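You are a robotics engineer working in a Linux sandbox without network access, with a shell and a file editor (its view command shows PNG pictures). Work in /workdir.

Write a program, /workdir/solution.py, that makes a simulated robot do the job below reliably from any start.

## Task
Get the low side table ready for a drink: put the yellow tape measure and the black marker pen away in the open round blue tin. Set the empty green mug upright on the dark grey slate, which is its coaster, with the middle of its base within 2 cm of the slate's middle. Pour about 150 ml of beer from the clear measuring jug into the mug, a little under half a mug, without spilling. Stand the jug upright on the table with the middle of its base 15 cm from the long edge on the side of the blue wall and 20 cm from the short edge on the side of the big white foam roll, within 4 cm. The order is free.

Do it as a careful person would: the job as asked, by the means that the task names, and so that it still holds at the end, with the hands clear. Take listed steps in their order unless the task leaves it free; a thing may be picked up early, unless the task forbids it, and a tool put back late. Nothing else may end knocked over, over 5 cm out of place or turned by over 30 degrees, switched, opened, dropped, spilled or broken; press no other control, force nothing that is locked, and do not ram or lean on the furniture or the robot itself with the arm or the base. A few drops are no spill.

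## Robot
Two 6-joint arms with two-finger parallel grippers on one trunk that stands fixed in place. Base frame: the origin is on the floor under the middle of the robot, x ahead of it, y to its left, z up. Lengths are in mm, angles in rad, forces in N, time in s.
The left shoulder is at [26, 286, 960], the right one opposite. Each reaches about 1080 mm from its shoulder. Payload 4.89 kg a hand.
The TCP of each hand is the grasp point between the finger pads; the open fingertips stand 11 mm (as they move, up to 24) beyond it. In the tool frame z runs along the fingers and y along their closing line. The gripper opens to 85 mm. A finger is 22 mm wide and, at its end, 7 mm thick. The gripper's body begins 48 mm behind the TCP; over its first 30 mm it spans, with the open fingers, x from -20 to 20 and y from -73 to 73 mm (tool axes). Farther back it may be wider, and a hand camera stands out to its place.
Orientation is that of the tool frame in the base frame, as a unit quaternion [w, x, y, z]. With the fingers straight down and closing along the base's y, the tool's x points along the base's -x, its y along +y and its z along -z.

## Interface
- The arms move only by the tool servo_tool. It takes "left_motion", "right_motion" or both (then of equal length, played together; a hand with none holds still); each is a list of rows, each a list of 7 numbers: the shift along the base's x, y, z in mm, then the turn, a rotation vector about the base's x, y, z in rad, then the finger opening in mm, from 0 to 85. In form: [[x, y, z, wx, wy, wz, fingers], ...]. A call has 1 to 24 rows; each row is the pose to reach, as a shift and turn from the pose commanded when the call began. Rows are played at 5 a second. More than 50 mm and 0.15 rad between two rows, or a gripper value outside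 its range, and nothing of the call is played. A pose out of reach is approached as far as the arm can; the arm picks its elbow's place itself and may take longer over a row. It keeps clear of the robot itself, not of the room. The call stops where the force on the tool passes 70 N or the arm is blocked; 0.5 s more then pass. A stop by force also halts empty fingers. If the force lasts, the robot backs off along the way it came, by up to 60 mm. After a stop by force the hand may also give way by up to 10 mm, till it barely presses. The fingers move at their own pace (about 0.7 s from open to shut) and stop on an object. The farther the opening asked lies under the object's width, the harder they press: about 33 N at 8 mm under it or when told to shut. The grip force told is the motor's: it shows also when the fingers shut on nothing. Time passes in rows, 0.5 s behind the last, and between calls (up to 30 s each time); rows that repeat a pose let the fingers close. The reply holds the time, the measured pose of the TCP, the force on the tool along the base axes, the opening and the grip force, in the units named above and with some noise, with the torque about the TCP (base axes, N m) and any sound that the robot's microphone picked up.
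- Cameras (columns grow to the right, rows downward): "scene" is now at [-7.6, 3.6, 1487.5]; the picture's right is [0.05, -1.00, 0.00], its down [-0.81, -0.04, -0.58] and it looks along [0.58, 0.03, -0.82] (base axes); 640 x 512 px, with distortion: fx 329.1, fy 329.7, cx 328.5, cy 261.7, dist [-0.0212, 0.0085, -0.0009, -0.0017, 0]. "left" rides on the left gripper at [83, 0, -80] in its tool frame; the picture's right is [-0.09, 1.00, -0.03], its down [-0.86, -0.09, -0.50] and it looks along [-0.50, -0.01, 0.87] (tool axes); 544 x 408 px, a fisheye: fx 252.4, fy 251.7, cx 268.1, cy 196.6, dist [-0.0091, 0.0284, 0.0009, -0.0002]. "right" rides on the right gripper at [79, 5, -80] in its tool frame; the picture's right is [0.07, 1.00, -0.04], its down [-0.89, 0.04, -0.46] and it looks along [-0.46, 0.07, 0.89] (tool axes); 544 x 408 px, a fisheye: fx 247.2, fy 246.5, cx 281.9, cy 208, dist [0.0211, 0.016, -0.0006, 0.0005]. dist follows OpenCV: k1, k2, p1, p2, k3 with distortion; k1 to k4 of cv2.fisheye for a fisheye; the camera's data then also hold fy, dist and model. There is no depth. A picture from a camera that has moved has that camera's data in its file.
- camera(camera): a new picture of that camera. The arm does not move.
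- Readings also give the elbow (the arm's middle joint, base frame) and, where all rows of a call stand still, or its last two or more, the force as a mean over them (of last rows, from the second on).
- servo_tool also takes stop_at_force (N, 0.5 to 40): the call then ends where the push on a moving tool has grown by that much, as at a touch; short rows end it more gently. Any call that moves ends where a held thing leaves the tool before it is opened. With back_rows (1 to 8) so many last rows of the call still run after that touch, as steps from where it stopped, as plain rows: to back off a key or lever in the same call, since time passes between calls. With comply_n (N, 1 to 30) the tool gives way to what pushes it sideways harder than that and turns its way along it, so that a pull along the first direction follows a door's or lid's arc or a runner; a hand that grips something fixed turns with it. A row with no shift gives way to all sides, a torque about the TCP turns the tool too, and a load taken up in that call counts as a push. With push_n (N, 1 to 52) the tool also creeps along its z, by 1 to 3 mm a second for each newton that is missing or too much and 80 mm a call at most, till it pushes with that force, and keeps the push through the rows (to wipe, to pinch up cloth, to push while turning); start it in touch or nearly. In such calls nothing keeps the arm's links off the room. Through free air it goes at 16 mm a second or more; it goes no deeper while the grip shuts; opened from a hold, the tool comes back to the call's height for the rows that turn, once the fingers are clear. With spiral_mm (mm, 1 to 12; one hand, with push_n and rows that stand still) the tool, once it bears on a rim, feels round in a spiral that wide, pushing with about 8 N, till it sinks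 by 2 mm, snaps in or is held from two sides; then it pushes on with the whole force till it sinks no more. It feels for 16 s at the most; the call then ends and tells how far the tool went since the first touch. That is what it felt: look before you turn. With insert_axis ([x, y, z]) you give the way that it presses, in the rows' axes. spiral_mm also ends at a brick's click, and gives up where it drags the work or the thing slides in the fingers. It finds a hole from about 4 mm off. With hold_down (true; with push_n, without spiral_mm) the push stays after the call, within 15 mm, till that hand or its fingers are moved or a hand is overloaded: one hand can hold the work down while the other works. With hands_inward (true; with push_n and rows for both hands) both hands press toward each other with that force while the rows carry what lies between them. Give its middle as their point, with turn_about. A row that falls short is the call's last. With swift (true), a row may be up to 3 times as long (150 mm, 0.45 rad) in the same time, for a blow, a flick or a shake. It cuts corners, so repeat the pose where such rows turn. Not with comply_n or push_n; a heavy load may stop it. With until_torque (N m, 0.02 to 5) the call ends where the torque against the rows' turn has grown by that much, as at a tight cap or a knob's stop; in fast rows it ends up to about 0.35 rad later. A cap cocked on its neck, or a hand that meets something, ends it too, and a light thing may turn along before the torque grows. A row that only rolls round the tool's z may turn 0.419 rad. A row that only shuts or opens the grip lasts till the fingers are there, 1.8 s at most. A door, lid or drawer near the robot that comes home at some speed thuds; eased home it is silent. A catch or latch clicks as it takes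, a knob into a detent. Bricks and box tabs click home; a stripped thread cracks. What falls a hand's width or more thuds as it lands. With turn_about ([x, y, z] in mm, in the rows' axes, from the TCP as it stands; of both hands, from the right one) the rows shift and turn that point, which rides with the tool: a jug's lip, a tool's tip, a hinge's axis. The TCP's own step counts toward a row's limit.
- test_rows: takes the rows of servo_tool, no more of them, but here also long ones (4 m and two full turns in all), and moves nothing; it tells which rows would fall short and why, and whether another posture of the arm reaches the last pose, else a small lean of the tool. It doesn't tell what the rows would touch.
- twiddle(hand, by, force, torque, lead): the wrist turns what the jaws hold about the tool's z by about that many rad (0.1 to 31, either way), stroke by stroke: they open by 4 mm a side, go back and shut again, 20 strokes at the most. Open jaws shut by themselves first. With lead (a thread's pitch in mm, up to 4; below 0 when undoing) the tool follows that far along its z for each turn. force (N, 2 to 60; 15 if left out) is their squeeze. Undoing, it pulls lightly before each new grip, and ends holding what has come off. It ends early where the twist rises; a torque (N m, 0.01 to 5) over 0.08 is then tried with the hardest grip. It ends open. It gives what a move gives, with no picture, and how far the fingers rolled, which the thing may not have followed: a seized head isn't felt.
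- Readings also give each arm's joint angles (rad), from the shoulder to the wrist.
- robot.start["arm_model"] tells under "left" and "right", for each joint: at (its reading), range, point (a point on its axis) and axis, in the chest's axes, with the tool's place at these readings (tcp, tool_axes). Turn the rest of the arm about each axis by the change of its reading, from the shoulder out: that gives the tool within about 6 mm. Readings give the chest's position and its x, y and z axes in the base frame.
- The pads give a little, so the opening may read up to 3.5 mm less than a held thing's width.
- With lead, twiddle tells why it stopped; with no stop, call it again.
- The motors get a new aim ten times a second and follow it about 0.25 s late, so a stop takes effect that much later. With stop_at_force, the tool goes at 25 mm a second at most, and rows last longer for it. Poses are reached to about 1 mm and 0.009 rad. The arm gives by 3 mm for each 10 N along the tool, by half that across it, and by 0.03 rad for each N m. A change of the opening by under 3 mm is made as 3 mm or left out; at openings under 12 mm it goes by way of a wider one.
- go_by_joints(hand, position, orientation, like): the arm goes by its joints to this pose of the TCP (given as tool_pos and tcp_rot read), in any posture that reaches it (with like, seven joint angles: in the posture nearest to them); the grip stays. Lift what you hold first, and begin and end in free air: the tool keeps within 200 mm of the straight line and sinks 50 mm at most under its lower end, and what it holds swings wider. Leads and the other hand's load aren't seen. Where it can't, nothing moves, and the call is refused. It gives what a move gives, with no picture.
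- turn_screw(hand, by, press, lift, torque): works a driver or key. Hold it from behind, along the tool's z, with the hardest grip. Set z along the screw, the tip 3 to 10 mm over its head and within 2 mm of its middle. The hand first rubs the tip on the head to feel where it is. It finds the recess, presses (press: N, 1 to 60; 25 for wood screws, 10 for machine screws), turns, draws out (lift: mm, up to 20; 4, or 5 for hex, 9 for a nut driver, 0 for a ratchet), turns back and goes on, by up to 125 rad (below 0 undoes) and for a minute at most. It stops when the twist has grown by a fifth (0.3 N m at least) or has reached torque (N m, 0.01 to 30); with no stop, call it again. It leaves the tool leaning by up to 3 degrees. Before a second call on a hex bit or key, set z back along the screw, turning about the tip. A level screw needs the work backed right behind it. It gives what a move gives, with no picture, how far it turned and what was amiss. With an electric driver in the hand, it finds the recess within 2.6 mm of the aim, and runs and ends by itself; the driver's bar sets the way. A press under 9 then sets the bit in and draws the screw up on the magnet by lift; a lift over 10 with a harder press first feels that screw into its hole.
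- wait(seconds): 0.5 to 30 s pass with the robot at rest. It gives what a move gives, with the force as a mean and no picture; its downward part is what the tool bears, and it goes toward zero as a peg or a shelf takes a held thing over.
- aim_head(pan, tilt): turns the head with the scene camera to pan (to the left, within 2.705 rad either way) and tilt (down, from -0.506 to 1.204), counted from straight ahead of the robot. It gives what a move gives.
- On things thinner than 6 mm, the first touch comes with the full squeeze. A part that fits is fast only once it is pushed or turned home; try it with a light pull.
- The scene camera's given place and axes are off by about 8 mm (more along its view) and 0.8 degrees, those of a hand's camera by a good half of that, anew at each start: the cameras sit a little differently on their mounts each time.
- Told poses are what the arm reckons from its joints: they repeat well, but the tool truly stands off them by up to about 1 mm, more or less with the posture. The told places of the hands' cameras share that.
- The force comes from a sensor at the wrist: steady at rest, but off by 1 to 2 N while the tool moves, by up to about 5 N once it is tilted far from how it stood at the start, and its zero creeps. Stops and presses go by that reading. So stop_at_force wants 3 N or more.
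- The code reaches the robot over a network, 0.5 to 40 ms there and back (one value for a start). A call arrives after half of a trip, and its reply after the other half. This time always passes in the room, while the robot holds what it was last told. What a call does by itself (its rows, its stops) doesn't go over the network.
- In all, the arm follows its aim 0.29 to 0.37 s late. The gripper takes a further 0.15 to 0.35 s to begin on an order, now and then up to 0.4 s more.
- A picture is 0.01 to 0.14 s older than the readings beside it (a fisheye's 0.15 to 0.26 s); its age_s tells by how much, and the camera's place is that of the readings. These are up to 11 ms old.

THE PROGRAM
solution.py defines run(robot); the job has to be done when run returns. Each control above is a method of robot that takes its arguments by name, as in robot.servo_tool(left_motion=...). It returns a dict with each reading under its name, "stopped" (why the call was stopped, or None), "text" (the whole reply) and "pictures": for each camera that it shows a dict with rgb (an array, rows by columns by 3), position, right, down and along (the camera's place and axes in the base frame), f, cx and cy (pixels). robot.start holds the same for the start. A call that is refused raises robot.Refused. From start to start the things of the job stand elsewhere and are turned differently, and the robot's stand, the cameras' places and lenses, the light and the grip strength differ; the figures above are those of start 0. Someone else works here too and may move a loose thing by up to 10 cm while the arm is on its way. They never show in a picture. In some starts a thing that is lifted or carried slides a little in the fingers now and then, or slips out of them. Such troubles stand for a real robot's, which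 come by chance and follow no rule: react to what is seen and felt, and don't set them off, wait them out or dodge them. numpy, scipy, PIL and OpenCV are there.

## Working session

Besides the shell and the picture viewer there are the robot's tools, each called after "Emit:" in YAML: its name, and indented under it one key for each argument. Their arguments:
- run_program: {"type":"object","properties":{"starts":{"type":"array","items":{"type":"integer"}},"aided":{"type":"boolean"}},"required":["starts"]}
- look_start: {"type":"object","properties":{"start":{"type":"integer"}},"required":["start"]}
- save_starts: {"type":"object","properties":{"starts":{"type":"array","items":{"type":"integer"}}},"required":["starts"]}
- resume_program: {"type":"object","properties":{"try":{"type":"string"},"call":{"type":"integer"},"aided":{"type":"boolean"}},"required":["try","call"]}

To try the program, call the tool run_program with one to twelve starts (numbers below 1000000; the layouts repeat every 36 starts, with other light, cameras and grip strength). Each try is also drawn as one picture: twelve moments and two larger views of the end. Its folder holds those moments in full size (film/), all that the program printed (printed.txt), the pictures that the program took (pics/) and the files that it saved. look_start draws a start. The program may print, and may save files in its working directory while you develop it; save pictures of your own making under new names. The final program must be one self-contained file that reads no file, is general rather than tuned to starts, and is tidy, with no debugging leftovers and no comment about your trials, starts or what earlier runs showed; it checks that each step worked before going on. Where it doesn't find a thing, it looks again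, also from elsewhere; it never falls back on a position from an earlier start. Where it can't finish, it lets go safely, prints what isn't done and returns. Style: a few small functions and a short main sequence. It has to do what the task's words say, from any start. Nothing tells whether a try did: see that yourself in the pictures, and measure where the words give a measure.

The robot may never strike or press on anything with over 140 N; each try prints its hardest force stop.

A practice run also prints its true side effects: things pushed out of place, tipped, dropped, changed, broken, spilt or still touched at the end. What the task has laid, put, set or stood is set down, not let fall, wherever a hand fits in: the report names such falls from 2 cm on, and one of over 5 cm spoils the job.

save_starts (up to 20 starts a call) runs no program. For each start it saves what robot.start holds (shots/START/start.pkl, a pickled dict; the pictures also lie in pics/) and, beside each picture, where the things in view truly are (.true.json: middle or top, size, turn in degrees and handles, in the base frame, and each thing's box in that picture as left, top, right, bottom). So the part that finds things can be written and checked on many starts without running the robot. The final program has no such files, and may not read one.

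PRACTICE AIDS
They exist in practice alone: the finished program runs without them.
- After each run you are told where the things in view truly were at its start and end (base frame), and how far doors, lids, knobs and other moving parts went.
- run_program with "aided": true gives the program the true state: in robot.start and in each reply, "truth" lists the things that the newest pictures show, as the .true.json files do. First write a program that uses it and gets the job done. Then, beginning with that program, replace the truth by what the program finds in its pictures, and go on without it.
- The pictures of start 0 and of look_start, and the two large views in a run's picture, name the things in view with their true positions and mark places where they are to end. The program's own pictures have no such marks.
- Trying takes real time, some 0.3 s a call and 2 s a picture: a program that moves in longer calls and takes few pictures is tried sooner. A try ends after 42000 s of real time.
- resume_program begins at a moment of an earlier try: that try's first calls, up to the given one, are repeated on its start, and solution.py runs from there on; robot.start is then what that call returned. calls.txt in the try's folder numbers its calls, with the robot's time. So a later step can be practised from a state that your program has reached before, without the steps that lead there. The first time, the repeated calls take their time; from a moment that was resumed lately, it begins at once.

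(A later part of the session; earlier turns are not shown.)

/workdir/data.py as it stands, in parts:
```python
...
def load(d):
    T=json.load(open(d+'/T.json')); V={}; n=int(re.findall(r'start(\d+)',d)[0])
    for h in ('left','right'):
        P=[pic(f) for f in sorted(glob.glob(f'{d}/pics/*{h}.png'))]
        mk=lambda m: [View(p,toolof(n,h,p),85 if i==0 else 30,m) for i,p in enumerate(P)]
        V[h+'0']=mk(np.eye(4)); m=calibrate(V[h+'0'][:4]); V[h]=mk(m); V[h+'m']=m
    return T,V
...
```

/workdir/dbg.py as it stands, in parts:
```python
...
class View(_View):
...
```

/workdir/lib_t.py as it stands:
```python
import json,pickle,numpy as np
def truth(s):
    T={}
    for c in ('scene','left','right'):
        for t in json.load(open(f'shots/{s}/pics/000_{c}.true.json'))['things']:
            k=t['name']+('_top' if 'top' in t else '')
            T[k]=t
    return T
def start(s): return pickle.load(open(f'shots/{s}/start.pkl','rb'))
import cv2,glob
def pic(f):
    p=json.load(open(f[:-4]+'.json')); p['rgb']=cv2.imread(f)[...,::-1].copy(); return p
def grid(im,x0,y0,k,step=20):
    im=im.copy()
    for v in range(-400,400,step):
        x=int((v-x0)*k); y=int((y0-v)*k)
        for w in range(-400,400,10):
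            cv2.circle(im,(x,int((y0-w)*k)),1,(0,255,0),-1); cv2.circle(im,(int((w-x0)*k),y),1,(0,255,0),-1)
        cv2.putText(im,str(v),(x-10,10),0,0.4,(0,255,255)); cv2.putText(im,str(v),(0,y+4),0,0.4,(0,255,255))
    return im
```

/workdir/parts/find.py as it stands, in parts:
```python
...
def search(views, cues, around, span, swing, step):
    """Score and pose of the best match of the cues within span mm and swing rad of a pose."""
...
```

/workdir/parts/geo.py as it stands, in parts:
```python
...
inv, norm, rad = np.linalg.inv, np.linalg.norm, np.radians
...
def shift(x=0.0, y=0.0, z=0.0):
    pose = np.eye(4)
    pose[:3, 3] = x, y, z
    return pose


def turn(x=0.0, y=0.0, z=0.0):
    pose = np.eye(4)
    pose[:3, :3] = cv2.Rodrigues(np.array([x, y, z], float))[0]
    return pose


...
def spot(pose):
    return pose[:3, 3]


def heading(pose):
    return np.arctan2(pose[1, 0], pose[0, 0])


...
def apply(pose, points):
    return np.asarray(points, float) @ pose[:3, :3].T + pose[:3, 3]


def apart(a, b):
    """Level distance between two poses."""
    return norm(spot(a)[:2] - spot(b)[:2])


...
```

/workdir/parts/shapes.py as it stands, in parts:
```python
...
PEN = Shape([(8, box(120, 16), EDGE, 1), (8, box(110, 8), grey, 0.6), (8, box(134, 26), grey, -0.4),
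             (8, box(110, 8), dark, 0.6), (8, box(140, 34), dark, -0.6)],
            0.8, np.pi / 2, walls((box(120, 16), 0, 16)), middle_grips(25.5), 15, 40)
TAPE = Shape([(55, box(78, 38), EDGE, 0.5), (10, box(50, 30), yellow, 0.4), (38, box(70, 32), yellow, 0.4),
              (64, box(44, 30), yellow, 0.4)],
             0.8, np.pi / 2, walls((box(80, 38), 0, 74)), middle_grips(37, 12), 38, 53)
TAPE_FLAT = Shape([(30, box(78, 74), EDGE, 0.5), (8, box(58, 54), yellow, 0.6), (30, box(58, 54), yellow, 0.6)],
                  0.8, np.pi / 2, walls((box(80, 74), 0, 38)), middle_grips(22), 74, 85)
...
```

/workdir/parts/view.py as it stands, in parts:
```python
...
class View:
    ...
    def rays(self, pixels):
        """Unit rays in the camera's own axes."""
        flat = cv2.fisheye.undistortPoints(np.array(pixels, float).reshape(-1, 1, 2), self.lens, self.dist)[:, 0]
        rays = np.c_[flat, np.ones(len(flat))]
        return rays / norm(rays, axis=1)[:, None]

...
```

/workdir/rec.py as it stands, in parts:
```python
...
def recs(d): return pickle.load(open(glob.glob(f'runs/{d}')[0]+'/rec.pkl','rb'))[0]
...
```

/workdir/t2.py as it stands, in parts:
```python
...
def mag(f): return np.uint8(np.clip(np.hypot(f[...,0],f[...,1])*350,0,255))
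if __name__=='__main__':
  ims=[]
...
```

```bash
cd /workdir && cat parts/pour.py parts/job.py; cat build.sh dbg.py ed.py rec.py
```

```text
# ---------------------------------------------------------------- pouring

def tipped(tilt):
    """The jug's pose at a tilt in degrees, seen from the mug's base with x toward the jug."""
    tilts = 0, 20, 35, 50, 60
    lip = np.interp(tilt, tilts, (70, 36, 18, 15, 15)), 0, 95 + np.interp(tilt, tilts, (74, 57, 38, 27, 24))
    return shift(*lip) @ turn(y=-rad(tilt)) @ inv(JUG_LIP)


def tilt_that_keeps(volume):
    """The tilt in degrees at which so many ml stay in the jug."""
    heights = np.arange(3.5, 145)
    radii = bore(heights)

    def kept(tilt):
        from_lip = ((145 - heights) * np.cos(rad(tilt)) + STREAM_DEPTH) / np.sin(rad(tilt))
        shore = np.clip((from_lip - 71) / radii, -1, 1)
        return (radii ** 2 * (np.arccos(-shore) + shore * np.sqrt(1 - shore ** 2))).sum() / 1000

    return brentq(lambda tilt: kept(tilt) - max(volume, 5), 1, 110)


def beer_level(view, jug):
    """The height of the beer's dull greenish edge on the far wall of the standing jug."""
    heights, camera = np.arange(8, 120, 0.25), spot(inv(jug) @ view.pose)
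    far_side = np.arctan2(-camera[1], -camera[0]) + np.linspace(-0.9, 0.9, 60)
    rgb, free = view.sample(apply(jug, jug_wall(heights, far_side)))
    rise = np.gradient(cv2.GaussianBlur(np.log(rgb + 4) @ [3, -2, 0], (0, 0), 2), heights, axis=0)
    edge = (np.tanh(10 * rise) * free).mean(1)
    if edge.max() < 0.25:
        raise Trouble("the beer's level is not to be seen")
    return heights[edge.argmax()]


def beer_in_jug(room):
    """The ml in the standing jug, read from two opposite sides."""
    inspect(room, room.jug)
    views = close_views(room, room.jug, 85)
    _, jug = refine(views, JUG.cues[:1], room.jug.pose, [shift(z=0.7)], 0.7, 0)
    levels = [beer_level(view, jug) for view in views[::2]]
    if np.ptp(levels) > 12:
        raise Trouble("the readings of the beer's level differ")
    level = np.mean(levels)
    return np.pi * bore(level / 2) ** 2 * (level - 3) / 1000


def follow_slide(arm):
    """Sees how the jug sits in the fingers: first among all slides between the pads, then more and more finely."""
    scores, grip = matcher(arm.look(settle=False), JUG_MARKS), arm.grip
    stages = [(3, (range(-8, 9, 2), [0], range(-34, 5, 2), [0], np.linspace(-9, 9, 13), [0]))]
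    stages += [(1 + step, np.outer([1, 1, 1, 0.1, 0.6, 0.8], [0, -step, step])) for step in (1, 1, 1, 0.5, 0.5, 0.25)]
    for blur, slides in stages:
        grips = slid(grip, *slides)
        score, grip = best(zip(scores(arm.pose @ inv(grips), blur), grips))
    if score < 0.7:
        raise Trouble("the jug is not to be seen in the fingers")
    arm.grip = grip
    if spot(grip)[2] > 148 or abs(grip[2, 0]) > 0.2:
        raise Trouble("the jug has slid too far in the fingers")


def pouring_places(room):
    """Poses of the upright jug beside the mug, its spout toward it."""
    return [stand(spot(room.mug.pose), heading(room.table) + rad(side)) @ tipped(0)
            for side in (-15, 0, -25, -75, -60, -35, -90, 15)]


def tip(arm, mug, first, last):
    """Tips the jug steadily from the first tilt to the last, making up for slides, and then quickly back."""
    def play(tilts):
        arm.play([mug @ tipped(tilt) @ arm.grip for tilt in tilts])

    try:
        for tilts in (first * ease(15), np.arange(last - 3, first, -0.8)[::-1], last - np.array([2, 1, 0, 0, 0])):
            follow_slide(arm)
            play(tilts)
    finally:
        reached = np.degrees(norm(rotvec(inv(mug) @ arm.pose @ inv(arm.grip))))
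        play(reached * (1 - np.sin(np.linspace(0, np.pi / 2, int(reached / 4.5) + 4)[1:])))
    follow_slide(arm)


def fetch_jug(room, last):
    """Brings the jug to the mug; returns the mug's pose with x toward the jug."""
    tipping = [inv(tipped(0)) @ tipped(tilt) for tilt in np.linspace(20, last + 8, 5)]
    for retry in (False, True):
        if retry:
            move_nearer(room, room.jug)
            inspect(room, room.jug)
        plan = plan_grip(room, room.jug, pouring_places(room), [room.right], POURING_GRIPS, tipping)
        if plan:
            pick(room, room.jug, *plan)
            return carry(room, room.right, pouring_places(room), tipping) @ inv(tipped(0))
    raise Trouble("the jug cannot be taken to the mug")


# ---------------------------------------------------------------- the job

def mug_places(room):
    return turns(room.slate.pose @ shift(z=SLATE_TOP[2]), heading(room.table) + np.pi, 3)


def jug_places(room):
    place = room.table @ shift(TABLE_TOP[0] / 2 - JUG_PLACE[0], JUG_PLACE[1] - TABLE_TOP[1] / 2)
    return [pose for nearer in (0, -10) for pose in turns(place @ shift(nearer, nearer / 2), heading(room.jug.pose))]


def bring(room, thing, support, goals, within):
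    """Moves a thing until it is seen close enough to the middle of its support, or else to the first goal."""
    for _ in range(3):
        inspect(room, *filter(None, (support, thing)))
        if apart(thing.pose, support.pose if support else goals()[0]) < within:
            return
        if not transfer(room, thing, goals(), support):
            move_nearer(room, thing)
    raise Trouble("the %s does not stay at its place" % thing.name)


def put_in_tin(room, thing, other, offsets, slant):
    """Lays a thing beside the tin's middle, in line with the other: flat if a hand reaches, else one end first."""
    end = thing.shape.walls[:, 0].max()
    lies = [shift(x, 0, TIN_FLOOR + end * abs(tilt)) @ turn(y=tilt)
            for tilt in (0, slant, -slant) for x in (0, 22, -22)]

    def goals():
        yaw = heading(thing.pose)
        if other.pose is not None:
            yaw += (heading(other.pose) - yaw) % TURN_STEP
        return [pose @ shift(y=y) @ lie for lie in lies for pose in turns(room.tin.pose, yaw) for y in offsets]

    if other.pose is not None and room.tin.pose is not None and apart(other.pose, room.tin.pose) < 90:
        locate(close_views(room, other), room, other, other.pose, 130)
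    bring(room, thing, room.tin, goals, within=80)


def put_pen_away(room):
    put_in_tin(room, room.pen, room.tape, offsets=(16, -16), slant=0.28)


def put_tape_away(room):
    put_in_tin(room, room.tape, room.pen, offsets=(23, -23, 29, -29), slant=0.1)


def set_mug_on_slate(room):
    bring(room, room.mug, room.slate, lambda: mug_places(room), within=11)


def pour_beer(room):
    """Pours, stands the jug down to read how much has gone, and tops up if that is too little."""
    set_mug_on_slate(room)
    arm, farther = room.right, 0
    for top_up in range(4):
        beer = beer_in_jug(room)
        if room.beer_to_keep is None:
            room.beer_to_keep = beer - SERVING
        if beer < room.beer_to_keep + 18:
            return
        first, last = tilt_that_keeps(beer), tilt_that_keeps(room.beer_to_keep)
        if top_up:
            farther += np.clip(last - first - 1.2, 0.5 * (top_up - 1), 2)
        mug = fetch_jug(room, last)
        confirm(arm.look(), room.mug)
        tip(arm, mug, first + farther - 8, last + farther)
        set_down(room, arm, carry(room, arm, jug_places(room) + free_places(room)))
    raise Trouble("too little beer has come out")


def stand_jug_aside(room):
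    bring(room, room.jug, None, lambda: jug_places(room), within=22)


def attempt(room, step, tries=6):
    """Tries a step a few times, letting go safely after each mishap; returns whether it is done."""
    for _ in range(tries):
        try:
            let_go(room)
            step(room)
            return True
        except (Trouble, room.left.robot.Refused) as trouble:
            print("%s: %s" % (step.__name__.replace("_", " "), trouble))
    return False


def run(robot):
    room = Room(robot)
    tidying, serving = (set_mug_on_slate, put_pen_away, put_tape_away), (pour_beer, stand_jug_aside)
    done = {step: attempt(room, step) for step in tidying + serving}
    for step in reversed(tidying):
        done[step] = attempt(room, step, tries=2)
    attempt(room, make_way)
    for step in done:
        print("done:" if done[step] else "NOT DONE:", step.__name__.replace("_", " "))
#!/bin/bash
cd /workdir; cat parts/{geo,view,find,arm,shapes,look,handle,pour,job}.py "$@" > solution.py
python3 - <<'P'
import dis,builtins,types
src=open('solution.py').read(); c=compile(src,'s','exec'); M={}; exec(c,M)
def walk(c):
    for i in dis.get_instructions(c):
        if i.opname=='LOAD_GLOBAL' and i.argval not in M and not hasattr(builtins,i.argval): print('UNDEFINED',i.argval,c.co_name)
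    for k in c.co_consts:
        if isinstance(k,types.CodeType): walk(k)
walk(c)
P


import pickle, time
np.set_printoptions(precision=1, suppress=True)
REC, TR, NAMES = [], {}, {'tin': 'biscuit tin', 'jug': 'measuring jug'}
_View = View
class View(_View):
    def __init__(self, picture, tool, width, mount=np.eye(4)):
        _View.__init__(self, picture, tool, width, mount); self.args = picture, tool, width, mount
_read = Arm.read
def read(self, reply):
    TR.update({t['name'] + ('_top' if 'top' in t else ''): t for t in reply.get('truth', [])}); TR['t'] = reply['time']
    if reply.get('stopped') and 'as was asked' not in reply['stopped']: print('   stop', reply['time'], reply['stopped'][:200])
    return _read(self, reply)
Arm.read = read
def tpose(name):
    t = TR.get(NAMES.get(name, name))
    return t and stand([*t['centre'][:2], t['foot_top_z'][0]], rad(t['yaw'] + 90 * (name == 'marker pen'))) @ shift({'mug': -19, 'jug': -14.5, 'marker pen': -3}.get(name, 0))
def terr(name, pose):
    T = tpose(name)
    return '' if T is None or pose is None else np.r_[spot(inv(T) @ pose), np.degrees(heading(inv(T) @ pose))]
_locate, _confirm, _follow, _run, _pick, _set, _tip = locate, confirm, follow_slide, run, pick, set_down, tip
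def locate(views, room, thing, around, span):
    s = _locate(views, room, thing, around, span)
    REC.append(('locate', thing.name, [v.args for v in views], around, span, tpose(thing.name), thing.pose, room.table))
    if thing.pose is None or tpose(thing.name) is not None and norm(terr(thing.name, thing.pose)[:2]) > 7: print(TR['t'], 'locate', span, thing.name, '%.2f' % s, None if thing.pose is None else spot(thing.pose), terr(thing.name, thing.pose))
def confirm(view, thing, slack=4):
    REC.append(('confirm', thing.name, [view.args], thing.pose, 120, tpose(thing.name), None, None))
    return _confirm(view, thing, slack)
def follow_slide(arm):
    g = arm.grip; look = arm.look
    def rec(settle):
        v = look(settle); REC.append(('study', 'jug', [v.args], arm.pose @ inv(g), 0, tpose('jug'), tpose('mug'), None)); return v
    arm.look = rec
    try: _follow(arm)
    finally:
        del arm.look
        d = g @ inv(arm.grip); print(TR['t'], 'slide', spot(inv(JUG_LIP) @ d @ JUG_LIP), np.degrees(rotvec(d)), 'tilt %.1f' % np.degrees(np.arccos((arm.pose @ inv(arm.grip))[2, 2])), TR.get('measuring jug', {}).get('tilt'))
_check = has_slipped
def has_slipped(arm):
    look = arm.look
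    def rec(settle):
        v = look(settle); REC.append(('hold', arm.load.name, [v.args], arm.pose @ inv(arm.grip), 0, tpose(arm.load.name), None, None)); return v
    arm.look = rec
    try: return _check(arm)
    finally: del arm.look
_level, _beer = beer_level, beer_in_jug
def beer_level(view, jug):
    REC.append(('level', 'jug', [view.args], jug, 0, tpose('jug'), None, None)); l = _level(view, jug); print('level', l, end=' '); return l
def beer_in_jug(room):
    b = _beer(room); print('ml %.0f' % b, 'dz %.1f' % (REC[-1][3][2, 3] - room.table[2, 3])); return b - FAKE[0]
def pick(room, thing, arm, grip):
    v = _pick(room, thing, arm, grip); print(TR['t'], 'PICK', thing.name, arm.hand, 'lean %.0f' % np.degrees(np.arccos(-grip[2, 2])), 'w', arm.width, end='; '); return v
def set_down(room, arm, goal):
    f = arm.fingers
    def rec(o): print(TR['t'], 'SET', spot(arm.pose @ inv(arm.grip)) - spot(goal), 'w', arm.width); f(o)
    arm.fingers = rec
    try: _set(room, arm, goal)
    finally: del arm.fingers
FAKE = [0]
def tip(arm, mug, first, last):
    print(TR['t'], 'TIP %.1f %.1f side %.0f' % (first, last, np.degrees(heading(inv(arm.table) @ mug))))
    if DRY: FAKE[0] += 150
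    _tip(arm, mug, *((15, 22) if DRY else (first, last)))
def run(robot):
    try: _run(robot)
    finally: pickle.dump((REC, TR), open('rec.pkl', 'wb'))
def rep(f,a,b):
    p=f'/workdir/parts/{f}.py'; s=open(p).read(); assert s.count(a)==1,(f,a,s.count(a)); open(p,'w').write(s.replace(a,b))
def fun(f,name,new):
    import re
    p=f'/workdir/parts/{f}.py'; s=open(p).read(); m=re.search(r'^( *)def %s\(.*?(?=\n\n+ {0,%d}\S|\n*\Z)'%(name,len(re.search(r'^( *)def %s\('%name,s,re.M)[1])),s,re.M|re.S)
    open(p,'w').write(s[:m.start()]+new.strip('\n')+s[m.end():] if new else s[:m.start()].rstrip('\n')+s[m.end():])
from lib_t import *; from mont import mont
import time,sys
exec(''.join(open(f'parts/{f}.py').read() for f in 'geo view find arm shapes look handle pour job'.split()))
np.set_printoptions(precision=1,suppress=True)
def recs(d): return pickle.load(open(glob.glob(f'runs/{d}')[0]+'/rec.pkl','rb'))[0]
def gam(im): return (255*(np.clip(im,0,255)/255.)**0.6).astype(np.uint8)[...,::-1].copy()
def rect(v,F,c=125,step=1):
    y,x=(np.indices((2*c+1,)*2)-c)*step; rgb,fr=v.sample(apply(F,np.dstack([x,y,0*x]))); return gam(rgb*(.3+.7*fr[...,None]))
def mag(f): return np.uint8(np.clip(np.hypot(f[...,0],f[...,1])*300,0,255))
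SH={'slate':SLATE,'tin':TIN,'mug':MUG,'jug':JUG,'marker pen':PEN,'tape measure':TAPE}
def draw(v,cues,P,im=None,col=(0,255,0),k=1):
    if im is None: im=cv2.resize(gam(v.rgb),None,fx=k,fy=k,interpolation=cv2.INTER_CUBIC)
    for z,o,c,w in cues:
        if c is None:
            for p in v.pixels(apply(P,np.c_[o.real,o.imag,z+0*o.real]))[::2]: cv2.circle(im,tuple(np.int32((p+.5)*k).tolist()),1,col,-1)
    return im
```

```bash
cd /workdir && ls runs | tail -40; nproc; cat > cal1.py <<'E'
from rec import *
from multiprocessing import Pool
cv2.setNumThreads(1)
def which(a):
    return 'L' if abs(a[0]['f']-FL)<1e-6 else 'R'
def pairs_of(views):
    sift, contrast = cv2.SIFT_create(contrastThreshold=0.02), cv2.createCLAHE(3.0, (4, 4))
    images = [contrast.apply(np.uint8(16 * np.sqrt(0.99 * view.rgb.mean(2)))) for view in views]
    features = [sift.detectAndCompute(image, np.uint8(view.free)) for image, view in zip(images, views)]
    pairs = []
    for (a, (keys_a, marks_a)), (b, (keys_b, marks_b)) in combinations(zip(views, features), 2):
        matches = [first for first, second in cv2.BFMatcher().knnMatch(marks_a, marks_b, k=2) if first.distance < 0.75 * second.distance]
        if matches:
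            pairs.append((a.pose, a.rays([keys_a[m.queryIdx].pt for m in matches]), b.pose, b.rays([keys_b[m.trainIdx].pt for m in matches])))
    return pairs
def mount(x): return shift(*4 * x[:3]) @ turn(*0.008 * x[3:])
def mk(pairs,prior=0.3):
    def misses(x):
        result = [prior * x]
        for a, rays_a, b, rays_b in pairs:
            a, b = a @ mount(x), b @ mount(x)
            rays_a, rays_b, base = rays_a @ a[:3, :3].T, rays_b @ b[:3, :3].T, spot(b) - spot(a)
            across_a, across_b = np.cross(base, rays_a), np.cross(base, rays_b)
            result.append(250 * (across_a * rays_b).sum(1) / np.hypot(norm(across_a, axis=1), norm(across_b, axis=1)))
        return np.concatenate(result)
    return misses
def fit(m,x=np.zeros(6),sc=(3,1,.4)):
    for p in sc: r=least_squares(m,x,loss='cauchy',f_scale=p); x=r.x
    return x,r.cost
def show(x): return np.r_[4*x[:3],np.degrees(.008*x[3:])]
def job(d):
    R=recs(d); shots=R[0][2]; out=[]
    fs=sorted({s[0]['f'] for s in shots},key=lambda f:[s[0]['f'] for s in shots].index(f))
    for f in fs:
        S=[s for s in shots if s[0]['f']==f]
        P=pairs_of([View(*s[:3]) for s in S]); m=mk(P); x,c=fit(m)
        r=m(x)[6:]
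        rng=np.random.default_rng(0)
        x2,c2=min((fit(m,rng.normal(size=6),(1,.4)) for _ in range(10)),key=lambda t:t[1])
        C=[s for r_ in R if r_[0]=='locate' and len(r_[2])==3 for s in r_[2] if s[0]['f']==f][:6]
        x3=fit(mk(pairs_of([View(*s[:3]) for s in S+C])))[0] if C else x
        out.append(f"{d} n{len(S)} m{len(r)} in{(abs(r)<1).sum()} {show(x)} c{c:.1f} | multi {show(x2)-show(x)} c{c2:.1f} | +close{len(C)} {show(x3)-show(x)}")
    return '\n'.join(out)
if __name__=='__main__':
    D=[d.split('/')[1] for d in sorted(glob.glob('runs/02[01]_*'))]
    with Pool(4) as p:
        for o in p.imap(job,D): print(o,flush=True)
E
OMP_NUM_THREADS=1 OPENBLAS_NUM_THREADS=1 timeout 550 python3 cal1.py
```

```text
015_start3
015_start33
015_start4
015_start8
016_start12
016_start137
016_start18
016_start22
016_start34
016_start69
017_start12
017_start137
017_start200
017_start301
017_start34
017_start402
017_start503
017_start604
018_start137
019_start137
020_start720
020_start725
020_start727
020_start729
020_start731
020_start734
020_start736
020_start737
020_start739
021_start720
021_start734
021_start739
021_start741
021_start743
021_start744
021_start745
021_start746
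021_start747
021_start751
021_start752
2
020_start720 n4 m311 in149 [ 0.4  4.6 11.4 -0.1  0.3 -0.6] c102.5 | multi [-0. -0. -0. -0.  0.  0.] c102.5 | +close6 [-1.8 -1.7 -1.6 -0.2  0.1  0.2]
020_start720 n4 m308 in154 [ 4.3 -4.1  7.1 -0.1 -0.   0.3] c91.4 | multi [-0. -0.  0.  0.  0. -0.] c91.4 | +close6 [-0.7  0.4  1.   0.   0.   0.1]
020_start725 n4 m308 in135 [ 1.2  0.7  8.1 -0.1  0.  -0.5] c112.7 | multi [-0. -0. -0. -0.  0.  0.] c112.7 | +close6 [-0.2 -0.9 -0.4 -0.1 -0.   0.2]
020_start725 n4 m482 in323 [ 2.3  4.2  6.4 -0.3  0.1 -0.1] c107.9 | multi [0. 0. 0. 0. 0. 0.] c107.9 | +close6 [-0.3  1.   0.7  0.1  0.   0. ]
020_start727 n4 m385 in242 [-3.  -4.3  7.2 -0.   0.3 -0.2] c93.8 | multi [-0.  0. -0.  0.  0. -0.] c93.8 | +close6 [-0.6 -0.8 -1.7 -0.1 -0.   0.1]
020_start727 n4 m367 in230 [ 1.9  1.5  6.   0.   0.1 -0.1] c89.0 | multi [-0.  0. -0. -0.  0.  0.] c89.0 | +close6 [-0.2  1.3  0.5  0.1 -0.   0.1]
020_start729 n4 m249 in145 [-0.1  2.2  2.2  0.3 -0.2  0.1] c73.2 | multi [0. 0. 0. 0. 0. 0.] c73.2 | +close6 [ 0.3 -0.3 -0.8 -0.1 -0.   0.1]
020_start729 n4 m267 in107 [ 3.9 -0.3 -0.2 -0.3  0.3  0.5] c102.2 | multi [ 0. -0. -0. -0. -0.  0.] c102.2 | +close6 [-1.3 -0.6 -3.5 -0.2 -0.   0.2]
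020_start731 n4 m289 in112 [ 2.2  4.9  9.9  0.9  0.2 -0.1] c116.5 | multi [-0.  0. -0.  0.  0.  0.] c116.5 | +close6 [-1.  -2.9 -2.5 -0.3 -0.1  0.4]
020_start731 n4 m390 in258 [ 2.4  1.7 -5.2 -0.6 -0.2  0.3] c98.6 | multi [ 0. -0. -0. -0. -0. -0.] c98.6 | +close6 [ 0.3  0.  -0.7 -0.  -0.1 -0. ]
020_start734 n4 m239 in95 [ 1.  -2.3  1.5 -0.  -0.4 -0.4] c96.8 | multi [-0.  0. -0.  0.  0.  0.] c96.8 | +close6 [-1.2 -0.7 -1.9 -0.   0.1  0.1]
020_start734 n4 m313 in161 [ 3.7 -4.5  3.2 -0.4 -0.3  0.2] c101.0 | multi [-0.  0.  0.  0.  0.  0.] c101.0 | +close6 [-0.5 -0.2 -1.1 -0.  -0.   0.1]
020_start736 n4 m265 in112 [-1.2  4.   0.6 -0.   0.3  0.4] c100.3 | multi [ 0.  0.  0.  0. -0. -0.] c100.3 | +close6 [-0.4 -0.4 -0.  -0.1  0.   0.1]
020_start736 n4 m315 in174 [ 1.   1.6 -5.1  0.2  0.1 -0.1] c97.5 | multi [-0. -0.  0. -0.  0. -0.] c97.5 | +close6 [ 0.4 -0.8  1.3 -0.1 -0.1 -0. ]
020_start737 n4 m317 in173 [-0.2  4.2  8.4 -0.1  0.2 -0.4] c94.3 | multi [-0.  0. -0.  0. -0.  0.] c94.3 | +close6 [-0.8 -2.3 -3.5 -0.1 -0.   0.2]
020_start737 n4 m467 in325 [-2.8  4.4  8.  -0.4  0.6  0.4] c95.7 | multi [ 0. -0. -0. -0. -0. -0.] c95.7 | +close6 [0.2 0.2 0.8 0.  0.  0. ]
020_start739 n4 m250 in130 [-1.2  4.5  4.9  0.2  0.4 -0.1] c84.5 | multi [ 0. -0.  0. -0. -0.  0.] c84.5 | +close6 [-0.1 -1.7 -0.5 -0.2 -0.1  0.2]
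020_start739 n4 m301 in181 [ 4.1  1.3 -4.2 -0.   0.6 -0.2] c87.0 | multi [ 0. -0. -0. -0. -0. -0.] c87.0 | +close6 [-0.4 -1.3 -0.7 -0.1 -0.   0.1]
021_start720 n4 m311 in149 [ 0.4  4.6 11.4 -0.1  0.3 -0.6] c102.5 | multi [-0. -0. -0. -0.  0.  0.] c102.5 | +close6 [-1.8 -1.8 -2.4 -0.2  0.1  0.2]
021_start720 n4 m284 in142 [ 6.6 -8.1  0.2 -0.4 -0.   0. ] c84.8 | multi [-3.1  5.7  6.9  0.4  0.1  0.3] c84.5 | +close6 [-3.3  5.1  8.9  0.4  0.1  0.4]
021_start734 n4 m214 in76 [ 0.  -7.9 -6.6 -0.5 -0.5 -0.1] c92.8 | multi [ 2.2  6.1  6.7  0.5 -0.  -0.4] c92.4 | +close6 [-0.1  6.4  3.4  0.5  0.2 -0.2]
021_start734 n4 m324 in183 [ 2.8 -2.8  2.4 -0.3 -0.3  0.3] c93.3 | multi [ 0. -0. -0. -0. -0. -0.] c93.3 | +close6 [-0.  -1.4 -1.7 -0.1  0.  -0. ]
021_start739 n4 m246 in130 [-2.2  4.5  4.   0.2  0.5  0. ] c86.4 | multi [ 0. -0.  0. -0. -0. -0.] c86.4 | +close6 [ 0.5 -0.5 -0.2 -0.1 -0.1  0.1]
021_start739 n4 m307 in182 [ 3.9  0.4 -5.4 -0.   0.6 -0.2] c91.2 | multi [-0.  0.  0.  0.  0.  0.] c91.2 | +close6 [-0.8 -0.2  0.5 -0.  -0.   0.2]
021_start741 n4 m288 in106 [-0.2 -2.4  8.   0.3  0.3  0.1] c114.9 | multi [ 0.  0.  0.  0. -0. -0.] c114.9 | +close6 [-0.6 -0.8 -1.9 -0.1  0.1  0. ]
021_start741 n4 m324 in221 [ 2.4  1.4 -0.2 -0.1 -0.2 -0.4] c73.1 | multi [ 0. -0. -0. -0. -0. -0.] c73.1 | +close6 [-0.2 -0.6 -0.1 -0.1  0.  -0. ]
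021_start743 n4 m514 in347 [ 3.8 -0.3  7.4  0.1 -0.2  0.2] c115.5 | multi [ 0. -0. -0. -0. -0.  0.] c115.5 | +close6 [-0.7 -1.1 -1.9 -0.1  0.   0.1]
021_start743 n4 m409 in270 [ 1.3 -2.7 11.9  0.3 -0.1  0.5] c98.1 | multi [-0.  0.  0.  0.  0.  0.] c98.1 | +close6 [-1.7  0.5  0.3  0.1  0.1  0.1]
021_start744 n4 m351 in202 [ 1.8  3.4  3.3  0.3  0.2 -0.1] c99.8 | multi [-0. -0. -0. -0.  0. -0.] c99.8 | +close6 [-0.6 -0.3  0.5 -0.   0.   0. ]
021_start744 n4 m467 in333 [ 2.7 -0.1 -2.   0.1 -0.1  0.2] c87.6 | multi [-0.  0.  0.  0. -0.  0.] c87.6 | +close6 [ 0.1  0.7  0.9  0.1 -0.   0. ]
021_start745 n4 m475 in329 [ 3.2  0.5  4.7 -0.3 -0.5  0.4] c100.7 | multi [-0. -0. -0. -0.  0. -0.] c100.7 | +close6 [-0.2 -0.3 -0.4 -0.1  0.   0. ]
021_start745 n4 m302 in150 [-0.9 -3.7 -9.9  0.6  0.4 -0.2] c104.5 | multi [ 0.  0.  0.  0.  0. -0.] c104.5 | +close6 [-1.4  1.3 -1.1  0.1 -0.   0.2]
021_start746 n4 m378 in253 [ 3.4  0.5  0.4  0.1 -0.3 -0.3] c80.0 | multi [ 0.  0.  0.  0. -0.  0.] c80.0 | +close6 [-0.9 -0.8 -0.7 -0.1  0.   0.1]
021_start746 n4 m325 in180 [-1.6 -2.  -4.9 -0.2  0.3 -0.2] c98.0 | multi [-0.  0. -0.  0.  0.  0.] c98.0 | +close6 [-1.4  0.2 -0.1 -0.  -0.   0.2]
021_start747 n4 m319 in165 [-1.2 -2.8 -2.  -0.2 -0.1 -0.3] c101.8 | multi [-0. -0. -0. -0.  0.  0.] c101.8 | +close6 [-1.7 -0.8 -1.1 -0.1  0.1  0.1]
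021_start747 n4 m340 in194 [-4.7 -1.5 -0.3 -0.1 -0.4 -0.2] c99.0 | multi [-0. -0. -0. -0.  0. -0.] c99.0 | +close6 [-0.1  0.1 -0.3  0.   0.   0. ]
021_start751 n4 m375 in206 [ 2.2 -2.3 -1.9 -0.1  0.4  0.3] c108.7 | multi [ 0.  0.  0.  0.  0. -0.] c108.7 | +close6 [-0.3  0.4 -0.2 -0.   0.1  0. ]
021_start751 n4 m513 in365 [ 1.7 -5.8 -2.3 -0.2  0.1 -0.2] c102.3 | multi [-0. -0. -0. -0.  0.  0.] c102.3 | +close6 [-0.3  0.1  0.8 -0.  -0.   0.1]
021_start752 n4 m420 in286 [ 4.7 -1.8 -6.5  0.1 -0.  -0.4] c94.6 | multi [-0. -0. -0. -0.  0.  0.] c94.6 | +close6 [-0.  -0.1  0.5 -0.   0.  -0. ]
021_start752 n4 m303 in196 [-1.3  2.7 -1.3  0.2  0.3 -0. ] c69.7 | multi [-0.  0.  0.  0.  0.  0.] c69.7 | +close6 [-0.2  0.2  0.4  0.1 -0.   0.1]
```

```bash
cd /workdir && cat > cal2.py <<'E'
from cal1 import *
import os
def job(d):
    R=recs(d); shots=R[0][2]; out=[]
    fs=sorted({s[0]['f'] for s in shots},key=lambda f:[s[0]['f'] for s in shots].index(f))
    for f in fs:
        S=[s for s in shots if s[0]['f']==f]
        T=[r_[2] for r_ in R if r_[0]=='locate' and len(r_[2])==3 and r_[2][0][0]['f']==f]
        V=lambda S:[View(*s[:3]) for s in S]
        out.append(dict(d=d,S=pairs_of(V(S)),T=[pairs_of(V(t)) for t in T[:5]],A=pairs_of(V(S+sum(T[:3],[]))),X=pairs_of(V(S+T[0]))))
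    return out
if __name__=='__main__':
    D=[d.split('/')[1] for d in sorted(glob.glob('runs/02[01]_*'))]
    with Pool(2) as p: pickle.dump(sum(p.map(job,D),[]),open('pairs.pkl','wb'))
E
OMP_NUM_THREADS=1 OPENBLAS_NUM_THREADS=1 timeout 550 python3 cal2.py
cat > cal3.py <<'E'
from cal1 import *
Q=pickle.load(open('pairs.pkl','rb'))
def clean(P):
    out=[]
    for a,ra,b,rb in P:
        A,B,base=ra@a[:3,:3].T,rb@b[:3,:3].T,spot(b)-spot(a)
        n=np.cross(A,B); ta=(np.cross(base,B)*n).sum(1)/(n*n).sum(1)
        z=spot(a)[2]+ta*A[:,2]; k=(ta>0)&(z>-100)&(z<620)
        if k.any(): out.append((a,ra[k],b,rb[k]))
    return out
def err(x,g):  # sideways error at points 100..300 ahead
    P=np.array([[0,0,120],[0,0,300],[100,0,250],[0,100,250],[0,-100,250]])
    return norm(apply(mount(x),P)-apply(mount(g),P),axis=1).mean()
res={}
for q in Q:
    g=fit(mk(clean(q['A'])))[0]
    for k,P in dict(S=q['S'],Sclean=clean(q['S']),S1=q['S']+q['T'][0],S1clean=clean(q['S']+q['T'][0]),S5=q['S']+sum(q['T'],[]),S5clean=clean(q['S']+sum(q['T'],[])),X=q['X'],A=q['A']).items():
        res.setdefault(k,[]).append(err(fit(mk(P))[0],g))
for k,v in res.items(): print(k,'%.2f'%np.mean(v),np.sort(v)[-8:])
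E
OMP_NUM_THREADS=1 OPENBLAS_NUM_THREADS=1 timeout 550 python3 cal3.py
```

```text
S 1.81 [ 2.3  2.5  2.6  3.   3.8  4.1  5.  10. ]
Sclean 1.54 [2.3 2.3 2.4 2.5 2.8 2.9 3.1 5.6]
S1 1.95 [2.3 2.3 2.4 4.  5.  5.2 7.4 9.7]
S1clean 1.30 [1.9 2.  2.1 2.2 2.3 2.3 2.9 3.4]
S5 1.65 [2.2 2.5 2.7 2.8 2.8 4.9 5.3 9.5]
S5clean 1.21 [1.6 1.9 2.1 2.5 2.5 2.5 2.7 4. ]
X 0.75 [1.2 1.2 1.3 1.3 1.5 1.6 1.9 2.1]
A 0.20 [0.3 0.3 0.4 0.4 0.4 0.7 1.  1.2]
```

```bash
cd /workdir && cat > t1.py <<'E'
from rec import *
for d in '020_start720 021_start720 020_start734 021_start734'.split():
    R=recs(d); T=R[0][7]; print(d,spot(T),np.degrees(heading(T)))
    seen=[]
    for r in R:
        if r[0]=='locate' and len(r[2])>3 and r[1]=='slate': print('   survey',len(r[2]),spot(r[7]))
E
python3 t1.py; cat mkall.sh; sed -n 1,80p mock*.py | head -120
```

```text
020_start720 [754.5 -47.9 441.5] -4.687836505615826
   survey 8 [754.5 -47.9 441.5]
021_start720 [754.6 -46.4 443. ] -4.6878365056158255
   survey 8 [754.6 -46.4 443. ]
   survey 8 [754.6 -46.4 443. ]
   survey 7 [755.6 -45.6 440. ]
   survey 7 [754.5 -47.9 446. ]
   survey 8 [754.6 -46.4 441.5]
020_start734 [727.5  -6.1 440. ] -3.554942683425335
   survey 8 [727.5  -6.1 440. ]
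021_start734 [727.5  -6.1 443. ] -3.554942683425335
   survey 8 [727.5  -6.1 443. ]
(python3 mk.py $(seq 0 17) > a.txt 2>&1 & python3 mk.py $(seq 18 35) > b.txt 2>&1; wait); cat a.txt b.txt | cut -c1-220 | awk '/^[0-9]/{n=0} n++<2'
import sys,numpy as np,runpy
from lib_t import *
from scipy.spatial.transform import Rotation
class Mock:
    Refused=RuntimeError
    def __init__(s,n,M):
        s.M=M; s.start=start(n); s.start['truth']=list(truth(n).values()); s.r=dict(s.start); s.a={h:M['Arm'](s,h) for h in ('left','right')}; s.calls=0
        for h in s.a: s.r[h+'_mean force']=[0,0,0]
    def servo_tool(s,**k):
        s.calls+=1
        for h,a in s.a.items():
            if h+'_motion' in k:
                rows=np.array(k[h+'_motion']); d=np.diff(np.r_[np.zeros((1,7)),rows],axis=0)
                assert np.linalg.norm(d[:,:3],axis=1).max()<50
                Rs=Rotation.from_rotvec(np.r_[np.zeros((1,3)),rows[:,3:6]]); assert (Rs[1:]*Rs[:-1].inv()).magnitude().max()<0.15
                p0=a.pose.copy()
                for r in rows:
                    a.pose=s.M['turn'](*r[3:6])@p0; a.pose[:3,3]=p0[:3,3]+r[:3]; a.angles=a.chain.solve(a.pose,a.angles)[0]
                s.r[h+'_tool_pos']=list(a.pose[:3,3]); s.r[h+'_tcp_rot']=np.roll(Rotation.from_matrix(a.pose[:3,:3]).as_quat(),1); s.r[h+'_joint angles']=np.insert(a.angles,2,0)
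        return dict(s.r)
    def wait(s,**k): return dict(s.r)
    camera=aim_head=wait
if __name__=='__main__':
    M=runpy.run_path('solution.py'); m=Mock(int(sys.argv[1]),M); M['run'](m); print('ok',m.calls)
```

```bash
cd /workdir && cat > t2.py <<'E'
from rec import *
from multiprocessing import Pool
cv2.setNumThreads(1)
def job(d):
    R=recs(d); out=d+': '; tin=None; n=0
    for r in R:
        if r[0]=='locate' and r[1]=='tin' and r[6] is not None: tin=r[6]
        if r[0]=='locate' and len(r[2])==3 and (r[1]=='tin' and n==0 or r[1]=='marker pen'):
            V=[View(*a) for a in r[2]]
            if r[1]=='tin':
                n=1
                for sh in (PEN,TAPE,TAPE_FLAT):
                    _,p=search(V,sh.cues,tin@shift(z=3.5),85,sh.swing,3); s,p=search(V,sh.cues,p,8,sh.swing,1); out+='empty %.2f@%.0f '%(s,apart(p,tin))
            else:
                _,p=search(V,PEN.cues,r[3],130,PEN.swing,3); s,p=search(V,PEN.cues,p,8,PEN.swing,1); out+='| pen %.2f@%.0f '%(s,apart(p,tin))
    return out
if __name__=='__main__':
    D=[d.split('/')[1] for d in sorted(glob.glob('runs/02[01]_*'))]
    with Pool(2) as p:
        for o in p.imap(job,D): print(o,flush=True)
E
OMP_NUM_THREADS=1 OPENBLAS_NUM_THREADS=1 timeout 550 python3 t2.py
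```

```text
020_start720: empty 0.45@85 empty 0.11@123 empty 0.08@61 | pen 0.97@369 | pen 1.23@15 | pen 1.18@14 
020_start725: empty 0.54@96 empty 0.14@85 empty 0.07@52 | pen 1.06@370 | pen 1.21@17 | pen 1.05@18 
020_start727: empty 0.58@96 empty 0.13@86 empty 0.08@54 | pen 1.00@370 | pen 1.19@17 | pen 1.26@17 
020_start729: empty 0.55@99 empty 0.11@82 empty 0.07@58 | pen 0.91@370 | pen 1.16@18 | pen 1.16@18 
020_start731: empty 0.53@97 empty 0.11@90 empty 0.07@56 | pen 0.96@372 | pen 1.17@19 | pen 1.21@18 
020_start734: empty 0.57@98 empty 0.14@90 empty 0.07@44 | pen 1.04@369 | pen 1.19@17 | pen 1.21@19 
020_start736: empty 0.70@101 empty 0.10@84 empty 0.07@60 | pen 0.99@369 | pen 1.23@14 | pen 1.28@16 
020_start737: empty 0.56@85 empty 0.10@84 empty 0.07@36 | pen 1.04@370 | pen 1.16@16 | pen 1.09@12 
020_start739: empty 0.53@95 empty 0.13@88 empty 0.08@56 | pen 1.02@370 | pen 1.23@17 | pen 0.91@64 
021_start720: empty 0.46@88 empty 0.12@119 empty 0.08@113 | pen 0.94@369 | pen 1.26@9 | pen 1.26@9 | pen 0.72@54 
021_start734: empty 0.55@100 empty 0.14@90 empty 0.07@45 | pen 1.07@367 | pen 1.21@13 | pen 1.21@13 | pen 1.11@13 | pen 1.10@13 
021_start739: empty 0.53@95 empty 0.14@86 empty 0.07@54 | pen 1.02@371 | pen 1.24@16 | pen 1.22@17 | pen 1.26@22 | pen 1.26@17 
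021_start741: empty 0.52@102 empty 0.13@87 empty 0.07@37 | pen 1.00@369 | pen 1.14@16 | pen 1.14@16 | pen 0.98@16 | pen 0.94@17 
021_start743: empty 0.53@97 empty 0.12@88 empty 0.07@55 | pen 1.03@385 | pen 1.17@17 | pen 1.17@17 | pen 1.16@17 | pen 1.17@17 
021_start744: empty 0.60@101 empty 0.14@89 empty 0.08@48 | pen 1.07@371 | pen 1.16@18 | pen 1.17@18 | pen 0.75@20 
021_start745: empty 0.55@96 empty 0.13@121 empty 0.07@57 | pen 0.97@368 | pen 1.06@23 | pen 1.04@23 | pen 1.18@23 | pen 1.17@23 
021_start746: empty 0.50@94 empty 0.15@87 empty 0.07@38 | pen 0.99@370 | pen 1.13@19 | pen 1.14@19 | pen 0.88@19 | pen 0.92@20 
021_start747: empty 0.51@84 empty 0.14@88 empty 0.07@44 | pen 1.01@371 | pen 1.24@19 | pen 1.22@19 | pen 1.14@20 | pen 1.13@18 
021_start751: empty 0.54@100 empty 0.13@90 empty 0.07@58 | pen 1.02@370 | pen 1.19@17 | pen 1.18@17 | pen 1.11@18 | pen 1.13@18 
021_start752: empty 0.52@84 empty 0.12@87 empty 0.07@57 | pen 1.01@372 | pen 1.21@17 | pen 1.21@17 | pen 1.19@17 | pen 1.19@17 
```

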